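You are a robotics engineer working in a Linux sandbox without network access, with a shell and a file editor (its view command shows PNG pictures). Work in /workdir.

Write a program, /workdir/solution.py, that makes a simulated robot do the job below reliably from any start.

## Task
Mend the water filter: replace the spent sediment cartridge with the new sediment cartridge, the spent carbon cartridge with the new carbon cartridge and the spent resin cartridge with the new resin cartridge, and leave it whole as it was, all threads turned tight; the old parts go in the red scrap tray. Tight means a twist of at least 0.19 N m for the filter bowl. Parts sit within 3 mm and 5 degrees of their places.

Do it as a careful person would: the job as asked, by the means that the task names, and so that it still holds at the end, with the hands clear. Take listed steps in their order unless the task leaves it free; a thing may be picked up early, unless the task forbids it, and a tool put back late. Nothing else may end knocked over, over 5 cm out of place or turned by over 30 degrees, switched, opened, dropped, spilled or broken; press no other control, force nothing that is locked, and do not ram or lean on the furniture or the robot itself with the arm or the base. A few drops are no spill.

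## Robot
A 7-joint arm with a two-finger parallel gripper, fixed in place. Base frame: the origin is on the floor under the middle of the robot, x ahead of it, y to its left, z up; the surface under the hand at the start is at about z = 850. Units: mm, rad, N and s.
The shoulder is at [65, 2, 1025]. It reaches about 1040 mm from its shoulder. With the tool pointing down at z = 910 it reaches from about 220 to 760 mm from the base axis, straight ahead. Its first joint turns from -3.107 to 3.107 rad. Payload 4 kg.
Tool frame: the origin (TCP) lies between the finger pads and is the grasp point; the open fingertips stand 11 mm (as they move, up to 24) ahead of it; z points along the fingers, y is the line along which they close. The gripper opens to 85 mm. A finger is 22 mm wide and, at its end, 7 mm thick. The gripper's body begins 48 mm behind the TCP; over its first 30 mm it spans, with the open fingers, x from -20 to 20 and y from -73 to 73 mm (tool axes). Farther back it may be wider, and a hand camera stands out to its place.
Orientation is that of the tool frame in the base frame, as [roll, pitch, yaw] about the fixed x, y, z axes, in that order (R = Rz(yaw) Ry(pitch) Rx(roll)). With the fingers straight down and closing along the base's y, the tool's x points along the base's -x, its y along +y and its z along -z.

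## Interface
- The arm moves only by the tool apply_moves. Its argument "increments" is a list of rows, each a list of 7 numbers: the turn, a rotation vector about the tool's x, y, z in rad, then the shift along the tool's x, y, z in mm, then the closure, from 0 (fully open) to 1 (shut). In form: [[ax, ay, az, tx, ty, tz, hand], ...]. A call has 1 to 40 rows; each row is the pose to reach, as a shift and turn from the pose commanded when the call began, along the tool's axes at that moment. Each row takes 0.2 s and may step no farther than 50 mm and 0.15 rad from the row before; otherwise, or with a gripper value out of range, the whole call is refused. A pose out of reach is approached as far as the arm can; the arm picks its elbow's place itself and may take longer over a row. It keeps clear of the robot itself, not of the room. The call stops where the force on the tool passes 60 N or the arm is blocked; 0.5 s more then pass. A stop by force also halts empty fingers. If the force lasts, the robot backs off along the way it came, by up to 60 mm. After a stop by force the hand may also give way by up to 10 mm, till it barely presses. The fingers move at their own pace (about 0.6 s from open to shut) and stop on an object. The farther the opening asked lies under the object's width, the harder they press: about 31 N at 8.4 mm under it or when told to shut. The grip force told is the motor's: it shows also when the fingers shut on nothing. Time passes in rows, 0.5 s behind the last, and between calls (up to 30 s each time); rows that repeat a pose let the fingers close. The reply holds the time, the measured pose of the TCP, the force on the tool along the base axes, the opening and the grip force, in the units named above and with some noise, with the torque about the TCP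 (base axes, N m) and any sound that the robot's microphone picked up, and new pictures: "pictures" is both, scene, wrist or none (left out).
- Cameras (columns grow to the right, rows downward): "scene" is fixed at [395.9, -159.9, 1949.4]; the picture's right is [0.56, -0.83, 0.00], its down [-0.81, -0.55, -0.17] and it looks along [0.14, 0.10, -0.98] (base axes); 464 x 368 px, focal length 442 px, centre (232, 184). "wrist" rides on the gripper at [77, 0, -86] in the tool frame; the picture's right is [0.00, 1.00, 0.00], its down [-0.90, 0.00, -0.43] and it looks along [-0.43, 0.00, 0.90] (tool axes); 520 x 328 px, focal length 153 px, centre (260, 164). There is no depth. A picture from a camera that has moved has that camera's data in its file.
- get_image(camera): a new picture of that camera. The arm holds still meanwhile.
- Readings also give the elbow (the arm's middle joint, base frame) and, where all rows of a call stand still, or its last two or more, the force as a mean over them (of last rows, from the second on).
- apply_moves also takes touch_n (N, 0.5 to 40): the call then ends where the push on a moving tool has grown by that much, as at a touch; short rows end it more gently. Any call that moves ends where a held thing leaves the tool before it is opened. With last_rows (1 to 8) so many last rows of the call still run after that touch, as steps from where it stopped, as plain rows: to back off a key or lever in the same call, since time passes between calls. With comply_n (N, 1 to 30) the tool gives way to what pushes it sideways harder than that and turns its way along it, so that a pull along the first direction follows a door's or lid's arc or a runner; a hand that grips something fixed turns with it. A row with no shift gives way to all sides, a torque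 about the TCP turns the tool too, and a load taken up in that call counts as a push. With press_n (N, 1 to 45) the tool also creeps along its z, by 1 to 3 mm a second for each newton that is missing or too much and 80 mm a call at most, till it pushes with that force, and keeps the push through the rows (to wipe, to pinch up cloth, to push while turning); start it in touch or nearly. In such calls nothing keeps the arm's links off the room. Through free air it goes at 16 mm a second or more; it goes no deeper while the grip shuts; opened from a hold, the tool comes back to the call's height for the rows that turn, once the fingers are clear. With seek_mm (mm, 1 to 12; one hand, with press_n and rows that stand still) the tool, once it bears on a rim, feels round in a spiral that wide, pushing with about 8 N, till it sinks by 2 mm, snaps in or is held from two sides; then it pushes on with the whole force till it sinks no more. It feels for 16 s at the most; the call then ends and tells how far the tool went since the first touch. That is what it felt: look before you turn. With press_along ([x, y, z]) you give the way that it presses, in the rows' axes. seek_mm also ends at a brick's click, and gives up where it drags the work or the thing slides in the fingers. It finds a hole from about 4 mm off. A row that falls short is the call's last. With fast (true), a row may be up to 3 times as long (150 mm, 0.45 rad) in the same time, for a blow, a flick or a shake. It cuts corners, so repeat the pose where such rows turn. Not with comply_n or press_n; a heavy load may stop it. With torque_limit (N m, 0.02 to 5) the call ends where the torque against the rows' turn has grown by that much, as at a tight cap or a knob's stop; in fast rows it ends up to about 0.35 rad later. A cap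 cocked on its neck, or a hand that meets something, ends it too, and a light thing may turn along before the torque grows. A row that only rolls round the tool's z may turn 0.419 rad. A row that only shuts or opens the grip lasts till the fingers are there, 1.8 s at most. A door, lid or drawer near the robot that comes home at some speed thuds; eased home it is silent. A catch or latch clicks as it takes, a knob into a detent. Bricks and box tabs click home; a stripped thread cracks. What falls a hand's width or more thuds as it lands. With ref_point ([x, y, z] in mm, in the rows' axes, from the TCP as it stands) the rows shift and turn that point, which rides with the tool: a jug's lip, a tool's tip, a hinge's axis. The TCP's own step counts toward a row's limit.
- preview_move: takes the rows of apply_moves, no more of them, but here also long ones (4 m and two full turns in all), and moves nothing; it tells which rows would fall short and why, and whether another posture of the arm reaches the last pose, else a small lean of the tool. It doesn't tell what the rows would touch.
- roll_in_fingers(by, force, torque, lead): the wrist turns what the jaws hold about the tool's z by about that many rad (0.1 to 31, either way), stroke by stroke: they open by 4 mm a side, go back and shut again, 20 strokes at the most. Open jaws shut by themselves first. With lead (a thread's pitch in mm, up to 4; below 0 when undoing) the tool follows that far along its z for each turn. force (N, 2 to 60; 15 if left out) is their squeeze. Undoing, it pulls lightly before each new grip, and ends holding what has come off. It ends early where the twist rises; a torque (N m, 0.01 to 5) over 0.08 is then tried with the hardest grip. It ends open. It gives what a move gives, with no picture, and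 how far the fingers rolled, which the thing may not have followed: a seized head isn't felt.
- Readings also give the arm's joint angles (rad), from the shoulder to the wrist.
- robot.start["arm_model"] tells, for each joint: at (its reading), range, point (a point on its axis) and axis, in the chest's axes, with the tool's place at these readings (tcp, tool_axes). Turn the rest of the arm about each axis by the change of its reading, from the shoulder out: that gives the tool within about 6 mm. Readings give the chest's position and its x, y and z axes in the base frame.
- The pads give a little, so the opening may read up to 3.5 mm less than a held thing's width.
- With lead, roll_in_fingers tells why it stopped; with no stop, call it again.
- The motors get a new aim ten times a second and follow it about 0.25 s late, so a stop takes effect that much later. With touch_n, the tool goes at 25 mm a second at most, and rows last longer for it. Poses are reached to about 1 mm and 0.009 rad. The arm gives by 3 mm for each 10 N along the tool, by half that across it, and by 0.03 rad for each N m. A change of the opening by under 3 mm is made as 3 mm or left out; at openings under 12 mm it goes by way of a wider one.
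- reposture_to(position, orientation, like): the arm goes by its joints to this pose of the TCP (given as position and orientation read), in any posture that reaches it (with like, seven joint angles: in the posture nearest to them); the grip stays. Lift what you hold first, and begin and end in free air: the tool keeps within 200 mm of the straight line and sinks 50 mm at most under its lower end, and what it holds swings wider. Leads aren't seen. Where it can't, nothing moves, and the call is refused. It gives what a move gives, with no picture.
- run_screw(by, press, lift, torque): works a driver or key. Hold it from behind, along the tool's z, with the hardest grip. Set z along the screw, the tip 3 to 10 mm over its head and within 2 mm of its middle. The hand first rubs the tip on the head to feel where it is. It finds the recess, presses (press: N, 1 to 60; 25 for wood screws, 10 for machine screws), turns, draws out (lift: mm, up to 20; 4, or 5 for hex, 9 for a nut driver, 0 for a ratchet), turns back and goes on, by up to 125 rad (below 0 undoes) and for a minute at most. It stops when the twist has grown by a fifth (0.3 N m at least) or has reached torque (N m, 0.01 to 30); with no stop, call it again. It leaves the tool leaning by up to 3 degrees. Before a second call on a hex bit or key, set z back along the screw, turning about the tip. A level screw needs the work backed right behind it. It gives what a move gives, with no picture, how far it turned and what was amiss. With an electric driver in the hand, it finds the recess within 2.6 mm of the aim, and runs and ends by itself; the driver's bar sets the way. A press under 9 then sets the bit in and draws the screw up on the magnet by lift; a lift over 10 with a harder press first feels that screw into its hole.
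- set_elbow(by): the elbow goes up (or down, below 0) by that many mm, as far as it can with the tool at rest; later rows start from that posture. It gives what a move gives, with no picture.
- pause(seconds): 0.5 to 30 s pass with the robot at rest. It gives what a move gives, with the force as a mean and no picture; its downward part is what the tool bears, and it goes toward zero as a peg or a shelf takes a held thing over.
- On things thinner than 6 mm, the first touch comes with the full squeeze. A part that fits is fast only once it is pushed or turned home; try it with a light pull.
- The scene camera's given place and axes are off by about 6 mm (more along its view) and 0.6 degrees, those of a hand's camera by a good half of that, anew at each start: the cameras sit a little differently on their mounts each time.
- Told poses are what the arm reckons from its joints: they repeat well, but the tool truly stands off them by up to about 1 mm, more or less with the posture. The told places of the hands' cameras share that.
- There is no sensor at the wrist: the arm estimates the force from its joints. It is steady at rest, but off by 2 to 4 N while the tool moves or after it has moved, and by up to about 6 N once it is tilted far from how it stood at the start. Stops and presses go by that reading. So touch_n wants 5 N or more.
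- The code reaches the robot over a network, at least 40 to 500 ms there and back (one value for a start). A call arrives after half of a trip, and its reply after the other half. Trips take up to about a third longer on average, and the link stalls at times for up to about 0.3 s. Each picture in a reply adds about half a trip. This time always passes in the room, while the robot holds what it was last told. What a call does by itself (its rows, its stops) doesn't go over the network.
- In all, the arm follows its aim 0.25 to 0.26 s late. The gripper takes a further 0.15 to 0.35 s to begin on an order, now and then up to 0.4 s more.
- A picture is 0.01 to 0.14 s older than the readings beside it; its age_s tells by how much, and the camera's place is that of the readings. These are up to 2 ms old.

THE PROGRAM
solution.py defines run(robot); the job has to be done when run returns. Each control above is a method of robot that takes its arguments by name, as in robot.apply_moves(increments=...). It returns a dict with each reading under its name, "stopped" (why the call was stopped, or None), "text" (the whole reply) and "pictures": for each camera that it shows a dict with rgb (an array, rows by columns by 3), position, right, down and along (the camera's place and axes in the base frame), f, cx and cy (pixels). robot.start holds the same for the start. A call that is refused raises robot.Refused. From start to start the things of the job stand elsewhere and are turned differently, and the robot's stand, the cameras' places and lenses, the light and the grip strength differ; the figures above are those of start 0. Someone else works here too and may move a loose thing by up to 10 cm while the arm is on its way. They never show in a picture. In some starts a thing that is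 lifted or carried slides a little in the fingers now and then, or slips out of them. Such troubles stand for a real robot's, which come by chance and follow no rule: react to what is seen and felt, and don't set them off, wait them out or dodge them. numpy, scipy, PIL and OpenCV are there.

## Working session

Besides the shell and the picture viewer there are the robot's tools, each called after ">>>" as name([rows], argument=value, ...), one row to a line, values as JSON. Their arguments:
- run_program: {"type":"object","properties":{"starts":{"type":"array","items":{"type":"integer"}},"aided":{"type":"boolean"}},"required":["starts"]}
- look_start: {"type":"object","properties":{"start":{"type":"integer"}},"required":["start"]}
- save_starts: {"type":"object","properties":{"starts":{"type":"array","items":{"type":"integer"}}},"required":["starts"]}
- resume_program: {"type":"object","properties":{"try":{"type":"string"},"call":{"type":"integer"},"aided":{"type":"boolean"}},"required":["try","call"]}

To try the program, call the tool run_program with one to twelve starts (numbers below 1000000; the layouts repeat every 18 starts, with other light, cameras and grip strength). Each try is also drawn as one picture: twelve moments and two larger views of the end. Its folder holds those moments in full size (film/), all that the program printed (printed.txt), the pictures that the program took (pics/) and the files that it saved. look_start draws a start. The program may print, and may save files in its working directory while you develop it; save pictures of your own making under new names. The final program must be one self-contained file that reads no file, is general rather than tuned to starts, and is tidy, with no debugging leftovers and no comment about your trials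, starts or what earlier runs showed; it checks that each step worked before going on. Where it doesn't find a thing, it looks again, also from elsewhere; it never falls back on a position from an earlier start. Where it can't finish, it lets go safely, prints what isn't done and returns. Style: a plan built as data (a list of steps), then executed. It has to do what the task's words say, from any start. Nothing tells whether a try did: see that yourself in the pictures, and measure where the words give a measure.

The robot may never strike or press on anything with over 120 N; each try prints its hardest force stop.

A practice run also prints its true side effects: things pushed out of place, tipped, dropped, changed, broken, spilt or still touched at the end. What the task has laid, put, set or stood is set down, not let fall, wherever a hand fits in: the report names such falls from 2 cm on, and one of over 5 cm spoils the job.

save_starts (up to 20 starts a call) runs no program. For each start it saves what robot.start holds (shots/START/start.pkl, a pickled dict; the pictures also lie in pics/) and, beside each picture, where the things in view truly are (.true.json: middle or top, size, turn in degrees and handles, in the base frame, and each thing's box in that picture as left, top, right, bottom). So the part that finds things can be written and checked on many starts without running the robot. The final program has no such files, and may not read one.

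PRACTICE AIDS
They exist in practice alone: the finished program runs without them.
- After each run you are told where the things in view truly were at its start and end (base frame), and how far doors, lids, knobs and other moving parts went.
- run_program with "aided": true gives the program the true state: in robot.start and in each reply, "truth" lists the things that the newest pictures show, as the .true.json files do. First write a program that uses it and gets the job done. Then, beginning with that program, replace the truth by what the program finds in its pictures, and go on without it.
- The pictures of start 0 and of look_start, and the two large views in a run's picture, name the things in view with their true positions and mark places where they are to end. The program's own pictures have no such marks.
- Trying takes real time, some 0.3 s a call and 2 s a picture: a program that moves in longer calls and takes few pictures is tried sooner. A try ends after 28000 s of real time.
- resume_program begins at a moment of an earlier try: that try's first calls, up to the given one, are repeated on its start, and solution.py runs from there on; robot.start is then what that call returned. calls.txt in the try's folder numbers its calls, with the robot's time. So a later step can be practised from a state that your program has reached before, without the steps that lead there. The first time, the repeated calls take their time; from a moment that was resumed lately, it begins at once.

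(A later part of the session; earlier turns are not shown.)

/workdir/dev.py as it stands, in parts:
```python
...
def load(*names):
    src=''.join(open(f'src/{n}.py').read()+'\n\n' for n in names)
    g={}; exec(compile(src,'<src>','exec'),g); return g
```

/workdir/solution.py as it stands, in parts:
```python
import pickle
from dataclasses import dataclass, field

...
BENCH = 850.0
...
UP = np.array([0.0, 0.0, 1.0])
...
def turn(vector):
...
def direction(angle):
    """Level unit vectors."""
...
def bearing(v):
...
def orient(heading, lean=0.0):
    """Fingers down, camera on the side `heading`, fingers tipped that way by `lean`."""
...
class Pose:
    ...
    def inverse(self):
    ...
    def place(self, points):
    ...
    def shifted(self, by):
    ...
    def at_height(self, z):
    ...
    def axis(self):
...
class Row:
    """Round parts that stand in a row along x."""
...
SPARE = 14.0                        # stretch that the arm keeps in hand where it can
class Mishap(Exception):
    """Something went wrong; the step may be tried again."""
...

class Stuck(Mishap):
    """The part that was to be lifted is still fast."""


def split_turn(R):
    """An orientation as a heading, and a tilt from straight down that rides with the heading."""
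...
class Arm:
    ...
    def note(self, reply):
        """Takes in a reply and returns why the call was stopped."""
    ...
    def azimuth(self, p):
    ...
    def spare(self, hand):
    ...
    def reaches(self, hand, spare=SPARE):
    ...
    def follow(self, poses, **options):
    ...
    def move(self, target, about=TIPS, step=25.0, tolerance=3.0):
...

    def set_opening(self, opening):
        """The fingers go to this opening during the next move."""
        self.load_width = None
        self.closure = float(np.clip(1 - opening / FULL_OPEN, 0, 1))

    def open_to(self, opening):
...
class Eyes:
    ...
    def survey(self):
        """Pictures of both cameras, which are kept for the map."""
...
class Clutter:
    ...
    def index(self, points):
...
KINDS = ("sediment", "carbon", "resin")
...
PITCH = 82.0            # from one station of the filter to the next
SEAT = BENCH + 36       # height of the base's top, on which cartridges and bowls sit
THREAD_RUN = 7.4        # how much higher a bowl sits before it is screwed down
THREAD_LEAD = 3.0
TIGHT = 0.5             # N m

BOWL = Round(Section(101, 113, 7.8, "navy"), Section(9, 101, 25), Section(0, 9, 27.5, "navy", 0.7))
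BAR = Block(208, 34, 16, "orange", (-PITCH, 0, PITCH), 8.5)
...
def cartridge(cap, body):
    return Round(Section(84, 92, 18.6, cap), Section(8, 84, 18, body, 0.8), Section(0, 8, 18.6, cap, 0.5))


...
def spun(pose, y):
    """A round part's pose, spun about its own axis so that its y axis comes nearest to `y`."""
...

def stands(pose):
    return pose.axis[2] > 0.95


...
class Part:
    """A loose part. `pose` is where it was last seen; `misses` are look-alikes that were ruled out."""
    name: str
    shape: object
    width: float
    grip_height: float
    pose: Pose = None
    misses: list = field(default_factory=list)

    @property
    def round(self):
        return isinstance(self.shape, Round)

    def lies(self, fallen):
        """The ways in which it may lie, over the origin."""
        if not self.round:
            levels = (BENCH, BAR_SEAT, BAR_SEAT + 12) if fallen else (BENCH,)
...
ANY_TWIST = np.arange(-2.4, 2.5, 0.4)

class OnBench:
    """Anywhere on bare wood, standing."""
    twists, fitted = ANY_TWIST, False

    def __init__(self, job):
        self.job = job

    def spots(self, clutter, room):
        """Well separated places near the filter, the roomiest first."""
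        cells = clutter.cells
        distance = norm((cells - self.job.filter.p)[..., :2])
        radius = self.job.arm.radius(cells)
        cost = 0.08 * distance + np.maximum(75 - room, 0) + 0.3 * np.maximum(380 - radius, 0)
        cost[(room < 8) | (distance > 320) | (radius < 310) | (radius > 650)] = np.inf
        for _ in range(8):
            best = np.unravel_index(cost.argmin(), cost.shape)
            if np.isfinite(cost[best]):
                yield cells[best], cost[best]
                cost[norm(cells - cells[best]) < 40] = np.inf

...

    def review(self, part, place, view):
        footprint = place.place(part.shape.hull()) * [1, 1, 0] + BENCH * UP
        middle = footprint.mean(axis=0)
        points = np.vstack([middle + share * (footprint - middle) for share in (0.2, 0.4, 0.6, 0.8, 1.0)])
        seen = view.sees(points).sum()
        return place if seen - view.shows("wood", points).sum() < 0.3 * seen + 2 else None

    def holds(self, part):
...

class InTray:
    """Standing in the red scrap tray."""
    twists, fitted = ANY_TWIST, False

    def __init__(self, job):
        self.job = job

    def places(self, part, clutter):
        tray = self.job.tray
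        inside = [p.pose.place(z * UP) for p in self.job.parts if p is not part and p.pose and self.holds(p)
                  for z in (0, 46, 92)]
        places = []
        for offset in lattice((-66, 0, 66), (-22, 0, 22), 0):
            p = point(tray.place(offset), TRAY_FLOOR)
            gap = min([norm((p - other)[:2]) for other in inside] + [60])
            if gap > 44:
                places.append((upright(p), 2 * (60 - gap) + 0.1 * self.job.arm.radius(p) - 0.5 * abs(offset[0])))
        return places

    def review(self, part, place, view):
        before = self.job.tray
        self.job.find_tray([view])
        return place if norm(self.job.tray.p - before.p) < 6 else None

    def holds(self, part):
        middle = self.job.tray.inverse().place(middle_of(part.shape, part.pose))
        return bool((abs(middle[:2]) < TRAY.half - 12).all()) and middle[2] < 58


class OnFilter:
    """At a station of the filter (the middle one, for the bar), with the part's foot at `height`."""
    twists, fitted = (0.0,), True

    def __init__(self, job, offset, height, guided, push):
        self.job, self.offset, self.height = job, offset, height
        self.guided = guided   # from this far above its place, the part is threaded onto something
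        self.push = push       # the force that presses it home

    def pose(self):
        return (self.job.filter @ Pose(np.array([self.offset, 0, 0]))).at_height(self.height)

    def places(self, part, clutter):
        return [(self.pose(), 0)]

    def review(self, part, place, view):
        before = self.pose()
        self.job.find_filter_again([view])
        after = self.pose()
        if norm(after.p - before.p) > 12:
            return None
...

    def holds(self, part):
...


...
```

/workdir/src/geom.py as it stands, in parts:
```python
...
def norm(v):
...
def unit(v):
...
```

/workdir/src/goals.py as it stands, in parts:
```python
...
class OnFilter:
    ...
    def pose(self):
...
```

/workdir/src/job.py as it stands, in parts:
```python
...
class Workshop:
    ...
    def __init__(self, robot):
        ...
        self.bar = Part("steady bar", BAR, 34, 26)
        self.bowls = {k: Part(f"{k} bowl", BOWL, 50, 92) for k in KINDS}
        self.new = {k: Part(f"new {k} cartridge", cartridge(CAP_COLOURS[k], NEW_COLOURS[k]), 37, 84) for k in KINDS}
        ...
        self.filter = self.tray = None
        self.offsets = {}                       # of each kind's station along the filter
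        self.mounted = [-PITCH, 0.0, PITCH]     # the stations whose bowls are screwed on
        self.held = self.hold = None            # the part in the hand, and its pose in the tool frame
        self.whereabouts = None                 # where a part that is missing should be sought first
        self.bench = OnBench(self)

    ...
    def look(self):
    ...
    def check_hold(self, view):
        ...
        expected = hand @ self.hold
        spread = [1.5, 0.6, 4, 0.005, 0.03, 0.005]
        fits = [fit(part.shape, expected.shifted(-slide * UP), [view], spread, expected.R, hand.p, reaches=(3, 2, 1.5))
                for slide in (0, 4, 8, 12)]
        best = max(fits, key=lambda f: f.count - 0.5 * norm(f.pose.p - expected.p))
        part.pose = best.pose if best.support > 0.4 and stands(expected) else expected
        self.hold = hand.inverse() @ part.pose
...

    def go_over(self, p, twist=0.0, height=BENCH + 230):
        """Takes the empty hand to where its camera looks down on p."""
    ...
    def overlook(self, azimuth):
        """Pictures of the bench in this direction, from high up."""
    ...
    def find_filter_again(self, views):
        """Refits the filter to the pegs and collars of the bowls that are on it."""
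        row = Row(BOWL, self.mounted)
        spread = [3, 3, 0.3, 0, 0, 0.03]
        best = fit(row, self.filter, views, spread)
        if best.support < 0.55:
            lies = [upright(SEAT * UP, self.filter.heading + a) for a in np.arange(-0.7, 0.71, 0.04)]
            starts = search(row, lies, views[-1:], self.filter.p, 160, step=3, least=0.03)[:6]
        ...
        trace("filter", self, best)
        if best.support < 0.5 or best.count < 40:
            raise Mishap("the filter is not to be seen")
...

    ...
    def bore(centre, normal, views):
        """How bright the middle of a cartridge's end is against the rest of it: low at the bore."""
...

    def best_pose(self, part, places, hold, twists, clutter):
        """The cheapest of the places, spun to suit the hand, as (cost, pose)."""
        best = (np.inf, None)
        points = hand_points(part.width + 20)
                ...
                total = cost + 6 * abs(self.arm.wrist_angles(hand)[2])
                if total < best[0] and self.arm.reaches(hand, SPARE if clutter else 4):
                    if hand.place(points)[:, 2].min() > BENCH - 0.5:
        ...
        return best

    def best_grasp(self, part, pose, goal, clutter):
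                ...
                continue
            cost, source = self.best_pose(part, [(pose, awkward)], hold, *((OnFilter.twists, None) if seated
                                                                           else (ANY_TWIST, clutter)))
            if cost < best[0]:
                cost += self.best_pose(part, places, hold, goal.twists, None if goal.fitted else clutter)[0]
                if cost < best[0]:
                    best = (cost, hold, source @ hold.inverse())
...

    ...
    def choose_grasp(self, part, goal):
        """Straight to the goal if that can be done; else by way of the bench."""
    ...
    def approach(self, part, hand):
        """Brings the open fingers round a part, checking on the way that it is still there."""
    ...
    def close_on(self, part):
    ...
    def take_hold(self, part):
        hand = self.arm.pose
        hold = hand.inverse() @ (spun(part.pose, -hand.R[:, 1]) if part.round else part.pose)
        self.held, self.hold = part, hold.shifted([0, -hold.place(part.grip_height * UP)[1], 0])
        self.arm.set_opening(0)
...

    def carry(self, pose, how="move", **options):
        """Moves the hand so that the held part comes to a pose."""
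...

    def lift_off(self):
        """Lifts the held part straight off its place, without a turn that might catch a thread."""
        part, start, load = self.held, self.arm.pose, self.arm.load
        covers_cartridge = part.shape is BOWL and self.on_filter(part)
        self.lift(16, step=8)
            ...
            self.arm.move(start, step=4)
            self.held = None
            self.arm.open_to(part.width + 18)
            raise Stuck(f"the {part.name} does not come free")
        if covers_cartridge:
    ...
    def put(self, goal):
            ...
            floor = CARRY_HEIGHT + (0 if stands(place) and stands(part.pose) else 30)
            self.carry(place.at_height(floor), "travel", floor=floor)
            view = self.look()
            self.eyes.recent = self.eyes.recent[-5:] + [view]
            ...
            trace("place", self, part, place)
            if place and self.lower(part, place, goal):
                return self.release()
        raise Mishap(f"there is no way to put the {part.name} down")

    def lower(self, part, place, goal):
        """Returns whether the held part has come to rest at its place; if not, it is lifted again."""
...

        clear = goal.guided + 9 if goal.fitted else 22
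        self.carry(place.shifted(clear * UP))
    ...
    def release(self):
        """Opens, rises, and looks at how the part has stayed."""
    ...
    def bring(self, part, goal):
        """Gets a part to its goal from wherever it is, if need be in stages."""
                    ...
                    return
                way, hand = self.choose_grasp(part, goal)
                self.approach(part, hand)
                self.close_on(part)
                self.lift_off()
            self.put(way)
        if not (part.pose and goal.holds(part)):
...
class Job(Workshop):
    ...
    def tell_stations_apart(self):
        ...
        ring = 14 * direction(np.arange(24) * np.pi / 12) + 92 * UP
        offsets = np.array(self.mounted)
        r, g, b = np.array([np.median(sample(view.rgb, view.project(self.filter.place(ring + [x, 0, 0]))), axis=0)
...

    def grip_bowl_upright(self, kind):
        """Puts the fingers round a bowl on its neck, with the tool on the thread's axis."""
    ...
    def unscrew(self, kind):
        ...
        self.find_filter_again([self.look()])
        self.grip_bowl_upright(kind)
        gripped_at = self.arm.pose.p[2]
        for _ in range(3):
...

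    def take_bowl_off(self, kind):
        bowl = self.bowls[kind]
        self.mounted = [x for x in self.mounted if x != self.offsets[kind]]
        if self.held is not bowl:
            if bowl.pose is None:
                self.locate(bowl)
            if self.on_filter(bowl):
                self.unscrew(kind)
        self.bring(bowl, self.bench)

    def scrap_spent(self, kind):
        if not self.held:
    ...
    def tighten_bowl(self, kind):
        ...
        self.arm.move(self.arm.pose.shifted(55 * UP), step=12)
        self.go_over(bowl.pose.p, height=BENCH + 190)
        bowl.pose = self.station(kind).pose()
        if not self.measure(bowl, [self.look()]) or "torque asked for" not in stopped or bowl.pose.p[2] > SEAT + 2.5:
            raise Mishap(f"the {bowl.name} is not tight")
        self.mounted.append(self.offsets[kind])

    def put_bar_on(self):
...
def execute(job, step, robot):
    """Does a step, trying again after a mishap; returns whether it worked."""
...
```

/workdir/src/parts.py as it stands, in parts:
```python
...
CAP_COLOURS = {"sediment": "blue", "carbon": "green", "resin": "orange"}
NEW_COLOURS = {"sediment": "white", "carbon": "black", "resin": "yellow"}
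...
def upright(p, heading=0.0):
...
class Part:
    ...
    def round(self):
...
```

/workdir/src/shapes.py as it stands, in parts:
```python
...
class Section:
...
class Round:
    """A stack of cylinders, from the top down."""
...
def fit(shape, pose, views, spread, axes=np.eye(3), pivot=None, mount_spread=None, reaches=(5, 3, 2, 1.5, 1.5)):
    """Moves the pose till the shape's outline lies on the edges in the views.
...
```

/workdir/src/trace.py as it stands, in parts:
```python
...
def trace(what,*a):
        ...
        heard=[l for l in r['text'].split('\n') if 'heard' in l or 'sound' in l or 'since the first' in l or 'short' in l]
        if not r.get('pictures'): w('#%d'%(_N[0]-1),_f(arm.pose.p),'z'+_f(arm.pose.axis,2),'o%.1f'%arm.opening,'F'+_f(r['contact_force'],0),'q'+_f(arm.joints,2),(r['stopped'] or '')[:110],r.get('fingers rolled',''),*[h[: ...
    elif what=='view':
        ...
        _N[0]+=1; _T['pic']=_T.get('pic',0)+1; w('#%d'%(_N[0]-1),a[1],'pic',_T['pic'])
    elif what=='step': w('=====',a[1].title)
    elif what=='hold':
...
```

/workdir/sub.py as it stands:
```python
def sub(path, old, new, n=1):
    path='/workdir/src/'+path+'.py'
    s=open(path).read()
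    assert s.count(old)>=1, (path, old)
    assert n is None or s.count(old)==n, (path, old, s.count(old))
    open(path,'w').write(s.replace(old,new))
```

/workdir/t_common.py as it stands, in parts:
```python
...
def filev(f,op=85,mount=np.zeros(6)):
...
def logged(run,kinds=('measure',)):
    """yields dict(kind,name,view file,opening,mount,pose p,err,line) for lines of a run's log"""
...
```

```bash
cd /workdir && sed -i 's/^for pr,ph,cr,ch in .*/for pr,ph,cr,ch in [(7.5,113,27.0,9),(7.5,112.6,27.0,9),(7.5,112.5,26.8,9),(7.5,113,26.8,9),(7.5,112.6,27.0,10),(7.6,112.6,27.0,9)]:/' t7.py && python3 t7.py
cat > t8.py <<'EOF'
from t_common import *
cases=[]
for run in sorted(glob.glob('runs/011*')):
    for e in logged(run):
        if 'cartridge' in e['name'] and e['err'] is not None and e['tilt']==0 and norm(e['err'])<9:
            p=e['p']-e['err']; p[2]=min((850,854,886),key=lambda z:abs(z-p[2]))
            w=e['name'].split()
            cases.append((filev(e['f'],e['op'],e['mount']),p,CAP_COLOURS[w[1]],NEW_COLOURS[w[1]] if w[0]=='new' else 'brown'))
print(len(cases))
def test(r,h,foot=True):
    E=[]
    for v,p,cap,body in cases:
        shape=Round(Section(h-8, h, r, cap), Section(8, h-8, 18, body, 0.8), Section(0, 8, r, cap, 0.5))
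        f=fit(shape,upright(p),[v],[4,4,3,0,0,0]); g=fit(shape,upright(p),[v],[4,4,0,0,0,0])
        if f.support>.5: E.append([f.pose.p[2]-p[2],(g.pose.p-p)@unit((v.camera.p-p)*[1,1,0]),f.support,g.support,v.camera.p[2]-p[2]])
    E=np.array(E); near=E[:,4]<200
    return len(E),near.sum(),np.round(E[near,:4].mean(0),2),np.round(E[near,:2].std(0),2),np.round(E[~near,:4].mean(0),2),np.round(E[~near,:2].std(0),2)
for r,h in [(18.6,92),(18.5,92),(18.4,92),(18.5,91.5),(18.5,92.5)]:
    print(r,h,*test(r,h))
EOF
python3 t8.py
```

```text
58
7.5 113 27.0 9 58 16 [-0.29  0.23  0.85  0.85] [0.27 0.38] [-0.48 -0.08  0.91  0.91] [0.67 0.46]
7.5 112.6 27.0 9 58 16 [0.02 0.04 0.88 0.88] [0.16 0.4 ] [-0.32 -0.17  0.92  0.91] [0.69 0.45]
7.5 112.5 26.8 9 58 16 [0.37 0.06 0.88 0.88] [0.16 0.4 ] [ 0.11 -0.14  0.91  0.9 ] [0.72 0.45]
7.5 113 26.8 9 58 16 [-0.04  0.34  0.84  0.84] [0.32 0.37] [-0.11 -0.02  0.9   0.9 ] [0.69 0.47]
7.5 112.6 27.0 10 58 16 [0.03 0.04 0.88 0.88] [0.16 0.39] [-0.27 -0.17  0.92  0.91] [0.67 0.45]
7.6 112.6 27.0 9 58 16 [0.06 0.07 0.87 0.87] [0.2  0.38] [-0.26 -0.15  0.91  0.91] [0.7  0.46]
36
18.6 92 36 8 [-0.19  0.56  0.74  0.75] [0.36 0.45] [-0.2 -0.1  0.8  0.8] [0.55 0.72]
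18.5 92 36 8 [0.12 0.57 0.74 0.74] [0.38 0.45] [ 0.1  -0.11  0.8   0.79] [0.57 0.72]
18.4 92 36 8 [0.45 0.58 0.74 0.73] [0.39 0.45] [ 0.4  -0.12  0.8   0.8 ] [0.57 0.72]
18.5 91.5 36 8 [0.6  0.14 0.75 0.73] [0.33 0.42] [ 0.36 -0.32  0.8   0.79] [0.56 0.7 ]
18.5 92.5 36 8 [-0.32  1.01  0.73  0.73] [0.39 0.47] [-0.17  0.11  0.79  0.79] [0.57 0.74]
```

```bash
cd /workdir && cat > t9.py <<'EOF'
from t_common import *
E=[e for e in logged('runs/011_start3',('filter','measure'))]
F=[e for e in E if e['kind']=='filter']
pick=[F[0],[e for e in F if 'seat the new sed' in e['step']][0],[e for e in F if 'seat the new carbon' in e['step']][0],[e for e in F if 'seat the new resin' in e['step']][0]]
ims=[np.array(Image.open(e['f']).convert('RGB')) for e in pick]
Image.fromarray(cv2.resize(np.vstack([np.hstack(ims[:2]),np.hstack(ims[2:])]),None,fx=1.4,fy=1.4,interpolation=cv2.INTER_CUBIC)).save('v/a.png')
EOF
python3 t9.py && echo ok
```

```text
ok
```

View /workdir/v/a.png

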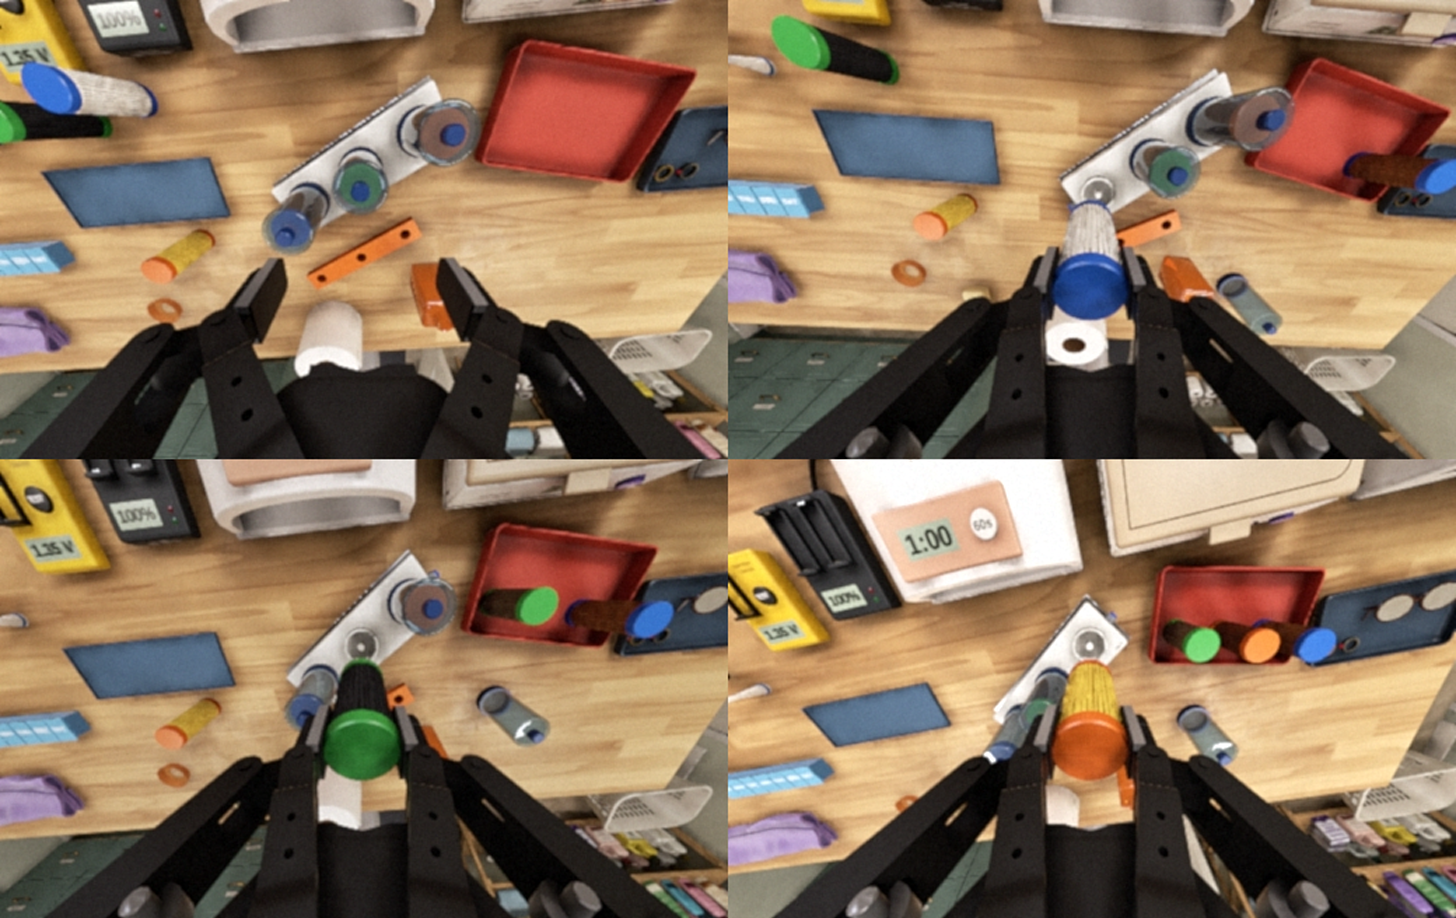

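```bash
cd /workdir && python3 - <<'EOF'
from sub import sub
sub('parts','Section(101, 113, 7.8, "navy"), Section(9, 101, 25), Section(0, 9, 27.5, "navy", 0.7)','Section(101, 112.6, 7.5, "navy"), Section(9, 101, 25), Section(0, 9, 27, "navy", 0.7)')
sub('parts','Section(84, 92, 18.6, cap), Section(8, 84, 18, body, 0.8), Section(0, 8, 18.6, cap, 0.5)','Section(84, 92, 18.5, cap), Section(8, 84, 18, body, 0.8), Section(0, 8, 18.5, cap, 0.5)')
sub('parts','''    pose: Pose = None
''','''    pose: Pose = None
    screwed: bool = False
''')
sub('parts','''TIGHT = 0.5             # N m
''','''TIGHT = 0.5             # N m
STROKE = 3.0            # how far the hand turns a bowl with one grip
''')
sub('parts','''def stands(pose):''','''def squared(pose, hand, y):
    """A gripped part's pose, turned about the grip so that its y axis lies along `y`, as the pads force it."""
    height = (hand.p - pose.p) @ pose.axis
    x = unit(np.cross(y, pose.axis))
    R = np.column_stack([x, y, np.cross(x, y)])
    return Pose(pose.place(height * UP) - height * R[:, 2], R)


def stands(pose):''')
# motion
sub('motion','''    def set_opening(self, opening):''','''    def twist(self, angle, pull=0.0):
        """Turns the hand about its own axis, pulling back along it with a light force."""
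        poses = [self.pose @ Pose(np.zeros(3), turn(a * UP)) for a in np.linspace(0, angle, 8)[1:]]
        return self.follow(poses, torque_limit=0.8, **({"press_n": pull, "press_along": [0, 0, -1]} if pull else {}))

    def set_opening(self, opening):''')
sub('motion','''class Stuck(Mishap):
    """The part that was to be lifted is still fast."""


''','')
# goals
sub('goals','''    twists, fitted = ANY_TWIST, False

    def __init__(self, job):
        self.job = job

    def spots(''','''
    def spots(''')
sub('goals','''class OnBench:''','''class Goal:
    twists = ANY_TWIST      # the hand's headings that will do, from straight away from the shoulder
    fitted = False          # whether the part has to be threaded onto something
    guided = 13.0           # from this far above its place, the part has to come straight down

    def __init__(self, job):
        self.job = job

    def lookout(self, part, place):
        """Where the part is held while its place is looked at."""
        return place


class OnBench(Goal):''')
sub('goals','''class InTray:
    """Standing in the red scrap tray."""
    twists, fitted = ANY_TWIST, False

    def __init__(self, job):
        self.job = job
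''','''class InTray(Goal):
    """Standing in the red scrap tray."""
''')
sub('goals','class OnFilter:','class OnFilter(Goal):')
sub('goals','''        self.guided = guided   # from this far above its place, the part is threaded onto something
        self.push = push       # the force that presses it home
''','''        self.guided = guided
        self.push = push    # the force that presses the part home
''')
sub('goals','''    def review(self, part, place, view):
        before = self.pose()
        self.job.find_filter_again([view])
        after = self.pose()
        if norm(after.p - before.p) > 12:
            return None
''','''    def lookout(self, part, place):
        middle = self.job.filter.p
        back = -direction(self.job.arm.azimuth(middle))
        if not part.round:
            back = place.R[:, 1] * np.sign(place.R[:, 1] @ back)
        return Pose(middle + (90 if part.round else 65) * back, place.R)

    def review(self, part, place, view):
        before = self.pose()
        self.job.find_filter_again([view])
        after = self.pose()
        if norm(after.p - before.p) > 25:
            return None
''')
# job
sub('job','''        self.bowls = {k: Part(f"{k} bowl", BOWL, 50, 92) for k in KINDS}''','''        self.bowls = {k: Part(f"{k} bowl", BOWL, 50, 92, screwed=True) for k in KINDS}''')
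sub('job','''        self.offsets = {}                       # of each kind's station along the filter
        self.mounted = [-PITCH, 0.0, PITCH]     # the stations whose bowls are screwed on
        self.held = self.hold = None            # the part in the hand, and its pose in the tool frame
        self.whereabouts = None                 # where a part that is missing should be sought first
''','''        self.offsets = dict(zip(KINDS, (-PITCH, 0.0, PITCH)))   # of each kind's station, along the filter
        self.held = self.hold = None    # the part in the hand, and its pose in the tool frame
        self.whereabouts = None         # where a part that is missing should be sought first
''')
sub('job','''        spread = [1.5, 0.6, 4, 0.005, 0.03, 0.005]
        fits = [fit(part.shape, expected.shifted(-slide * UP), [view], spread, expected.R, hand.p, reaches=(3, 2, 1.5))
                for slide in (0, 4, 8, 12)]
        best = max(fits, key=lambda f: f.count - 0.5 * norm(f.pose.p - expected.p))
''','''        axes = turn(bearing(np.cross(hand.R[:, 1], UP)) * UP)

        def refit(pose, spread):
            return fit(part.shape, pose, [view], spread, axes, hand.p, reaches=(3, 2, 1.5))

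        best = max((refit(expected.shifted(-slide * UP), [0, 0.5, 4, 0, 0, 0]) for slide in (0, -4, 4, 8, 12, 16)),
                   key=lambda f: f.count - 0.3 * norm(f.pose.p - expected.p))
        turned = refit(best.pose, [1.5, 0.5, 3, 0, 0.03, 0])
        if not part.round or turned.count > 1.15 * best.count + 3:
            best = turned
''')
sub('job','''        row = Row(BOWL, self.mounted)
''','''        row = Row(BOWL, [self.offsets[kind] for kind in KINDS if self.bowls[kind].screwed])
''')
sub('job','if best.support < 0.55:\n            lies','if best.support < 0.78:\n            lies')
sub('job','if best.support < 0.5 or best.count < 40:','if best.support < 0.55 or best.count < 40:')
sub('job','''    def best_pose(self, part, places, hold, twists, clutter):
        """The cheapest of the places, spun to suit the hand, as (cost, pose)."""
''','''    def best_pose(self, part, places, hold, twists, clutter, rise=0.0):
        """The cheapest of the places, spun to suit the hand, as (cost, pose).

        The arm should also reach `rise` higher without tipping the part.
        """
''')
sub('job','''                if total < best[0] and self.arm.reaches(hand, SPARE if clutter else 4):''','''                total += 3 * max(SPARE - self.arm.spare(hand.shifted(rise * UP)), 0)
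                if total < best[0] and self.arm.reaches(hand, 8 if clutter else 2):''')
sub('job','''            cost, source = self.best_pose(part, [(pose, awkward)], hold, *((OnFilter.twists, None) if seated
                                                                           else (ANY_TWIST, clutter)))
            if cost < best[0]:
                cost += self.best_pose(part, places, hold, goal.twists, None if goal.fitted else clutter)[0]
''','''            twists, around = (OnFilter.twists, None) if seated else (ANY_TWIST, clutter)
            cost, source = self.best_pose(part, [(pose, awkward)], hold, twists, around, 25)
            if cost < best[0]:
                around = None if goal.fitted else clutter
                cost += self.best_pose(part, places, hold, goal.twists, around, goal.guided + 10)[0]
''')
sub('job','''        hold = hand.inverse() @ (spun(part.pose, -hand.R[:, 1]) if part.round else part.pose)
''','''        side = -1 if part.round else np.sign(hand.R[:, 1] @ part.pose.R[:, 1])
        hold = hand.inverse() @ squared(part.pose, hand, side * hand.R[:, 1])
''')
sub('job','''    def lift_off(self):
        """Lifts the held part straight off its place, without a turn that might catch a thread."""
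        part, start, load = self.held, self.arm.pose, self.arm.load
''','''    def grip_on_axis(self, bowl, twist):
        """Shuts the fingers on a bowl on its neck, with the tool on the thread's axis."""
        def hand():
            return Pose(bowl.pose.place(bowl.grip_height * UP), orient(self.arm.azimuth(bowl.pose.p) + twist))

        self.approach(bowl, hand())
        self.arm.move(hand(), tolerance=0.8)
        self.arm.open_to(0)

    def unscrew(self, bowl):
        """Turns a bowl under a light pull, so that it rises off its neck as soon as the thread lets go."""
        self.grip_on_axis(bowl, -STROKE / 2)
        first, seat = self.arm.pose, bowl.pose
        for stroke in range(9):
            gripped = self.arm.pose
            for third in range(3):
                tight = stroke == third == 0 and seat.p[2] < SEAT + 3
                self.arm.twist(-STROKE / 3, pull=0 if tight else 5)
                if self.arm.pose.p[2] > gripped.p[2] + 6:
                    bowl.pose, bowl.screwed = seat.shifted((self.arm.pose.p[2] - first.p[2]) * UP), False
                    return self.take_hold(bowl)
            self.arm.open_to(bowl.width + 18)
            risen = min((stroke + 1) * STROKE * THREAD_LEAD / (2 * np.pi), SEAT + THREAD_RUN - seat.p[2])
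            self.arm.move(first.shifted(risen * UP), tolerance=1.0)
            self.arm.open_to(0)
        self.arm.open_to(bowl.width + 18)
        raise Mishap(f"the {bowl.name} does not come off")

    def lift_off(self, load):
        """Lifts the held part straight off its place, without a turn that might catch a thread.

        `load` is what the empty hand bore.
        """
        part, start = self.held, self.arm.pose
''')
sub('job','''            self.held = None
            self.arm.open_to(part.width + 18)
            raise Stuck(f"the {part.name} does not come free")''','''            self.held, part.screwed = None, covers_cartridge
            self.arm.open_to(part.width + 18)
            raise Mishap(f"the {part.name} does not come free")''')
sub('job','''            self.carry(place.at_height(floor), "travel", floor=floor)
''','''            self.carry(goal.lookout(part, place).at_height(floor), "travel", floor=floor)
''')
sub('job','''            if place and self.lower(part, place, goal):
                return self.release()
''','''            if place:
                self.carry(place.at_height(floor))
                if self.lower(part, place, goal):
                    return self.release()
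''')
sub('job','clear = goal.guided + 9 if goal.fitted else 22','clear = goal.guided + 9')
sub('job','''                way, hand = self.choose_grasp(part, goal)
                self.approach(part, hand)
                self.close_on(part)
                self.lift_off()
''','''                load = self.arm.load
                if part.screwed:
                    self.unscrew(part)
                else:
                    way, hand = self.choose_grasp(part, goal)
                    self.approach(part, hand)
                    self.close_on(part)
                self.lift_off(load)
''')
sub('job','offsets = np.array(self.mounted)','offsets = (-PITCH, 0.0, PITCH)')
s=open('src/job.py').read()
a=s.index('    def grip_bowl_upright'); b=s.index('    def scrap_spent')
s=s[:a]+'''    def take_bowl_off(self, kind):
        if self.bowls[kind].screwed:
            self.overlook(self.arm.azimuth(self.filter.p))
            self.go_over(self.filter.p)
            self.find_filter_again([self.look()])
        self.bring(self.bowls[kind], self.bench)

'''+s[b:]
open('src/job.py','w').write(s)
sub('job','''        self.grip_bowl_upright(kind)
''','''        self.grip_on_axis(bowl, STROKE / 2)
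''')
sub('job','''        self.mounted.append(self.offsets[kind])
''','''        bowl.screwed = True
''')
sub('job','''        self.go_over(bowl.pose.p, height=BENCH + 190)
''','')
EOF
cat >> src/trace.py <<'EOF'

import io as _io
class _Pk(pickle.Pickler):
    def persistent_id(self,o):
        if isinstance(o,type) and globals().get(o.__name__) is o and o.__module__==Pose.__module__: return o.__name__
        if o is _T.get('robot'): return 'ROBOT'
        if o is BOWL: return 'BOWL'
        if o is BAR: return 'BAR'
class _Up(pickle.Unpickler):
    def persistent_load(self,n): return _T['robot'] if n=='ROBOT' else globals()[n]
def _save(job,step):
    _T['robot']=job.arm.robot
    rec,rep=job.eyes.recent,job.arm.reply; job.eyes.recent=[]; job.arm.reply=None
    with open('state_%d.pkl'%(_N[0]-1),'wb') as f: _Pk(f).dump((job,step.title,_T.get('truth')))
    job.eyes.recent,job.arm.reply=rec,rep
EOF
sed -i "s/elif what=='step': w('=====',a\[1\].title)/elif what=='step': w('=====',a[1].title,'@%d'%(_N[0]-1)); _save(*a)/" src/trace.py
sed -i "s/'F'+_f(r\['contact_force'\],0),/'F'+_f(r['contact_force'],0),'M%.2f'%r['moment'][2],/" src/trace.py
cat > build.py <<'EOF'
"""build.py | build.py final | build.py [resume RUN CALL] [extra pieces]"""
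import sys,re,base64
args=sys.argv[1:]
names=['head0','geom','view','shapes','motion','eyes','parts','goals','job']
src='\n\n\n'.join(open(f'src/{n}.py').read().strip('\n') for n in names)+'\n'
if 'final' in args:
    src=re.sub(r'^ *trace\(.*\)\n','',src,flags=re.M).replace('import pickle\n','')
else:
    src+='\n\n'+open('src/trace.py').read()
    if args[:1]==['resume']:
        blob=base64.b64encode(open(f'runs/{args[1]}/state_{args[2]}.pkl','rb').read())
        src+=f'''
def _run(robot):
    import base64
    _T['robot']=robot; _N[0]={args[2]}+1
    job,title,_T['truth']=_Up(_io.BytesIO(base64.b64decode({blob!r}))).load()
    job.arm.note(robot.pause(seconds=0.5))
    job.eyes.survey()
    plan=build_plan(); k=[s.title for s in plan].index(title)
    for step in plan[k:k+_STEPS]:
        if not execute(job,step,robot): print('FAILED',step.title); break
_STEPS={args[3] if len(args)>3 and args[3].isdigit() else 99}
'''
        args=[a for a in args[3:] if not a.isdigit()]
    for extra in args: src+='\n\n'+open(f'src/{extra}.py').read()
open('solution.py','w').write(src); compile(src,'solution.py','exec'); print(len(src.split('\n')),'lines')
EOF
cat > src/short.py <<'EOF'
_bp=build_plan
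def build_plan(): return _bp()[:5]
EOF
cat > lg.sh <<'EOF'
#!/bin/bash
# lg.sh RUN "step text" N [nth]: compact log from a step on
n=$(grep -n "step.*$2" runs/$1/log.txt | sed -n "${4:-1}p" | cut -d: -f1)
sed -n "$n,\$p" runs/$1/log.txt | grep -v " view " | head -$3 | sed -E 's/ q\[([^ ]* ){2}([^ ]*) ([^ ]* ){3}([^]]*)\]/ q3=\2 q7=\4/; s/stopped in row ([0-9]+): the force on the tool changed.*/TOUCH \1/; s/ arm / /; s/z\[-?0.00 -?0.00 -1.00\] //; s/ +$//; s/ cartridge//' | cut -c1-165
EOF
chmod +x lg.sh
python3 build.py short
```

```text
1748 lines
```

>>> run_program(starts=[3,12,14], aided=true)

```text
start 3: the program ran to its end; ended at 185 s after 111 calls; force stops 0; side effects: none; picture: runs/012_start3/film.png
truly, at the start (base frame, mm): water filter base middle [587.0, -41.0, 876.0], turned -63.0 degrees; new sediment cartridge middle [688.0, 230.0, 896.0], turned 49.0 degrees; new carbon cartridge middle [668.0, 302.0, 896.0], turned -34.0 degrees; new resin cartridge middle [488.0, 231.0, 896.0], turned 86.0 degrees; steady bar middle [587.0, -41.0, 995.0], turned -63.0 degrees; filter bowl middle [549.0, 32.0, 943.0], turned -63.0 degrees; filter bowl middle [587.0, -41.0, 943.0], turned -63.0 degrees; filter bowl middle [625.0, -114.0, 943.0], turned -63.0 degrees; spent sediment cartridge middle [549.0, 32.0, 932.0], turned -63.0 degrees; spent carbon cartridge middle [587.0, -41.0, 932.0], turned -63.0 degrees; spent resin cartridge middle [625.0, -114.0, 932.0], turned -63.0 degrees; red scrap tray top [621.0, -314.0, 854.0], turned -102.0 degrees; empty shampoo bottle middle [385.0, -140.0, 907.0], turned -93.0 degrees; toilet roll middle [285.0, 40.0, 900.0], turned -77.0 degrees
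truly, at the end (base frame, mm): water filter base middle [587.0, -41.0, 876.0], turned -62.0 degrees; new sediment cartridge middle [688.0, 230.0, 896.0], turned 49.0 degrees; new carbon cartridge middle [668.0, 302.0, 896.0], turned -34.0 degrees; new resin cartridge middle [488.0, 231.0, 896.0], turned 86.0 degrees; steady bar middle [476.0, -107.0, 858.0], turned -63.0 degrees; filter bowl middle [445.0, -288.0, 906.0], turned 123.0 degrees; filter bowl middle [587.0, -41.0, 943.0], turned -62.0 degrees; filter bowl middle [625.0, -114.0, 943.0], turned -62.0 degrees; spent sediment cartridge middle [549.0, 32.0, 932.0], turned -62.0 degrees; spent carbon cartridge middle [587.0, -41.0, 932.0], turned -62.0 degrees; spent resin cartridge middle [625.0, -114.0, 932.0], turned -62.0 degrees; red scrap tray top [621.0, -314.0, 854.0], turned -102.0 degrees; empty shampoo bottle middle [385.0, -140.0, 907.0], turned -93.0 degrees; red scrap tray middle [621.0, -314.0, 865.0], turned -102.0 degrees; gold ring middle [542.0, -475.0, 857.0], turned 90.0 degrees; uv sanitizer start button middle [728.0, -355.0, 888.0], slid to -0.0 (shut 0.0, open 3.0)
truly, parts that move: nail lamp start button slides from 0 (shut) to 3 (open) mm: -0 at the start, -0 to -0 on the way, -0 at the end; uv sanitizer start button slides from 0 (shut) to 3 (open) mm: -0 at the start, -0 to -0 on the way, -0 at the end
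The filter is mended.

start 12: the program ran to its end; ended at 211 s after 111 calls; force stops 0; side effects: none; picture: runs/012_start12/film.png
truly, at the start (base frame, mm): water filter base middle [682.0, -50.0, 876.0], turned -130.0 degrees; new sediment cartridge middle [593.0, 203.0, 896.0], turned -36.0 degrees; new carbon cartridge middle [587.0, 323.0, 896.0], turned 63.0 degrees; new resin cartridge middle [765.0, 188.0, 896.0], turned 22.0 degrees; steady bar middle [682.0, -50.0, 995.0], turned -130.0 degrees; filter bowl middle [736.0, 13.0, 943.0], turned -130.0 degrees; filter bowl middle [682.0, -50.0, 943.0], turned -130.0 degrees; filter bowl middle [629.0, -112.0, 943.0], turned -130.0 degrees; spent sediment cartridge middle [736.0, 13.0, 932.0], turned -130.0 degrees; spent carbon cartridge middle [682.0, -50.0, 932.0], turned -130.0 degrees; spent resin cartridge middle [629.0, -112.0, 932.0], turned -130.0 degrees; red scrap tray top [675.0, -316.0, 854.0], turned -99.0 degrees; empty shampoo bottle middle [485.0, -140.0, 907.0], turned -93.0 degrees; toilet roll middle [385.0, 40.0, 900.0], turned -77.0 degrees; red scrap tray middle [675.0, -316.0, 865.0], turned -99.0 degrees
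truly, at the end (base frame, mm): water filter base middle [682.0, -50.0, 876.0], turned -130.0 degrees; new sediment cartridge middle [593.0, 203.0, 896.0], turned -36.0 degrees; new carbon cartridge middle [587.0, 323.0, 896.0], turned 63.0 degrees; new resin cartridge middle [765.0, 188.0, 896.0], turned 22.0 degrees; steady bar middle [493.0, -306.0, 858.0], turned -130.0 degrees; filter bowl middle [552.0, 35.0, 906.0], turned 99.0 degrees; filter bowl middle [682.0, -50.0, 943.0], turned -130.0 degrees; filter bowl middle [629.0, -112.0, 943.0], turned -130.0 degrees; spent sediment cartridge middle [736.0, 13.0, 932.0], turned -130.0 degrees; spent carbon cartridge middle [683.0, -50.0, 932.0], turned -130.0 degrees; spent resin cartridge middle [629.0, -112.0, 932.0], turned -130.0 degrees; red scrap tray top [675.0, -316.0, 854.0], turned -99.0 degrees; toilet roll middle [385.0, 40.0, 900.0], turned -77.0 degrees; empty shampoo bottle middle [485.0, -140.0, 907.0], turned -93.0 degrees; guest soap middle [385.0, 240.0, 862.0], turned -88.0 degrees; new cartridge tray middle [670.0, 290.0, 854.0], turned -90.0 degrees
truly, parts that move: nail lamp start button slides from 0 (shut) to 3 (open) mm: -0 at the start, -0 to -0 on the way, -0 at the end; uv sanitizer start button slides from 0 (shut) to 3 (open) mm: -0 at the start, -0 to -0 on the way, -0 at the end
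The filter is mended.

start 14: the program ran to its end; ended at 213 s after 111 calls; force stops 0; side effects: none; picture: runs/012_start14/film.png
truly, at the start (base frame, mm): water filter base middle [514.0, 216.0, 876.0], turned -110.0 degrees; new sediment cartridge middle [671.0, 432.0, 896.0], turned -148.0 degrees; new carbon cartridge middle [488.0, 405.0, 896.0], turned 83.0 degrees; new resin cartridge middle [658.0, 638.0, 896.0], turned -150.0 degrees; steady bar middle [514.0, 216.0, 995.0], turned -110.0 degrees; filter bowl middle [542.0, 293.0, 943.0], turned -110.0 degrees; filter bowl middle [514.0, 216.0, 943.0], turned -110.0 degrees; filter bowl middle [487.0, 139.0, 943.0], turned -110.0 degrees; spent sediment cartridge middle [542.0, 293.0, 932.0], turned -110.0 degrees; spent carbon cartridge middle [514.0, 216.0, 932.0], turned -110.0 degrees; spent resin cartridge middle [487.0, 139.0, 932.0], turned -110.0 degrees; red scrap tray top [549.0, -59.0, 854.0], turned -87.0 degrees; empty shampoo bottle middle [385.0, 110.0, 907.0], turned -93.0 degrees; toilet roll middle [285.0, 290.0, 900.0], turned -77.0 degrees; red scrap tray middle [549.0, -59.0, 865.0], turned -87.0 degrees
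truly, at the end (base frame, mm): water filter base middle [514.0, 216.0, 876.0], turned -110.0 degrees; new sediment cartridge middle [671.0, 432.0, 896.0], turned -148.0 degrees; new carbon cartridge middle [488.0, 405.0, 896.0], turned 83.0 degrees; new resin cartridge middle [658.0, 638.0, 896.0], turned -150.0 degrees; steady bar middle [409.0, 317.0, 858.0], turned -92.0 degrees; filter bowl middle [636.0, 138.0, 906.0], turned 117.0 degrees; filter bowl middle [514.0, 216.0, 943.0], turned -110.0 degrees; filter bowl middle [487.0, 139.0, 943.0], turned -110.0 degrees; spent sediment cartridge middle [542.0, 293.0, 932.0], turned -110.0 degrees; spent carbon cartridge middle [514.0, 216.0, 932.0], turned -110.0 degrees; spent resin cartridge middle [487.0, 139.0, 932.0], turned -110.0 degrees; red scrap tray top [549.0, -59.0, 854.0], turned -87.0 degrees; nail lamp start button middle [767.0, 199.0, 958.0], slid to -0.0 (shut 0.0, open 3.0); nail lamp middle [800.0, 235.0, 903.0], turned -90.0 degrees; uv sanitizer lid middle [799.0, -30.0, 922.0], turned to -0.0 degrees (shut 0.0, open 105.0); uv sanitizer middle [800.0, -30.0, 882.0], turned -90.0 degrees
truly, parts that move: nail lamp start button slides from 0 (shut) to 3 (open) mm: -0 at the start, -0 to -0 on the way, -0 at the end; uv sanitizer lid turns from 0 (shut) to 105 (open) degrees: -0 at the start, -0 to -0 on the way, -0 at the end
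The filter is mended.
```

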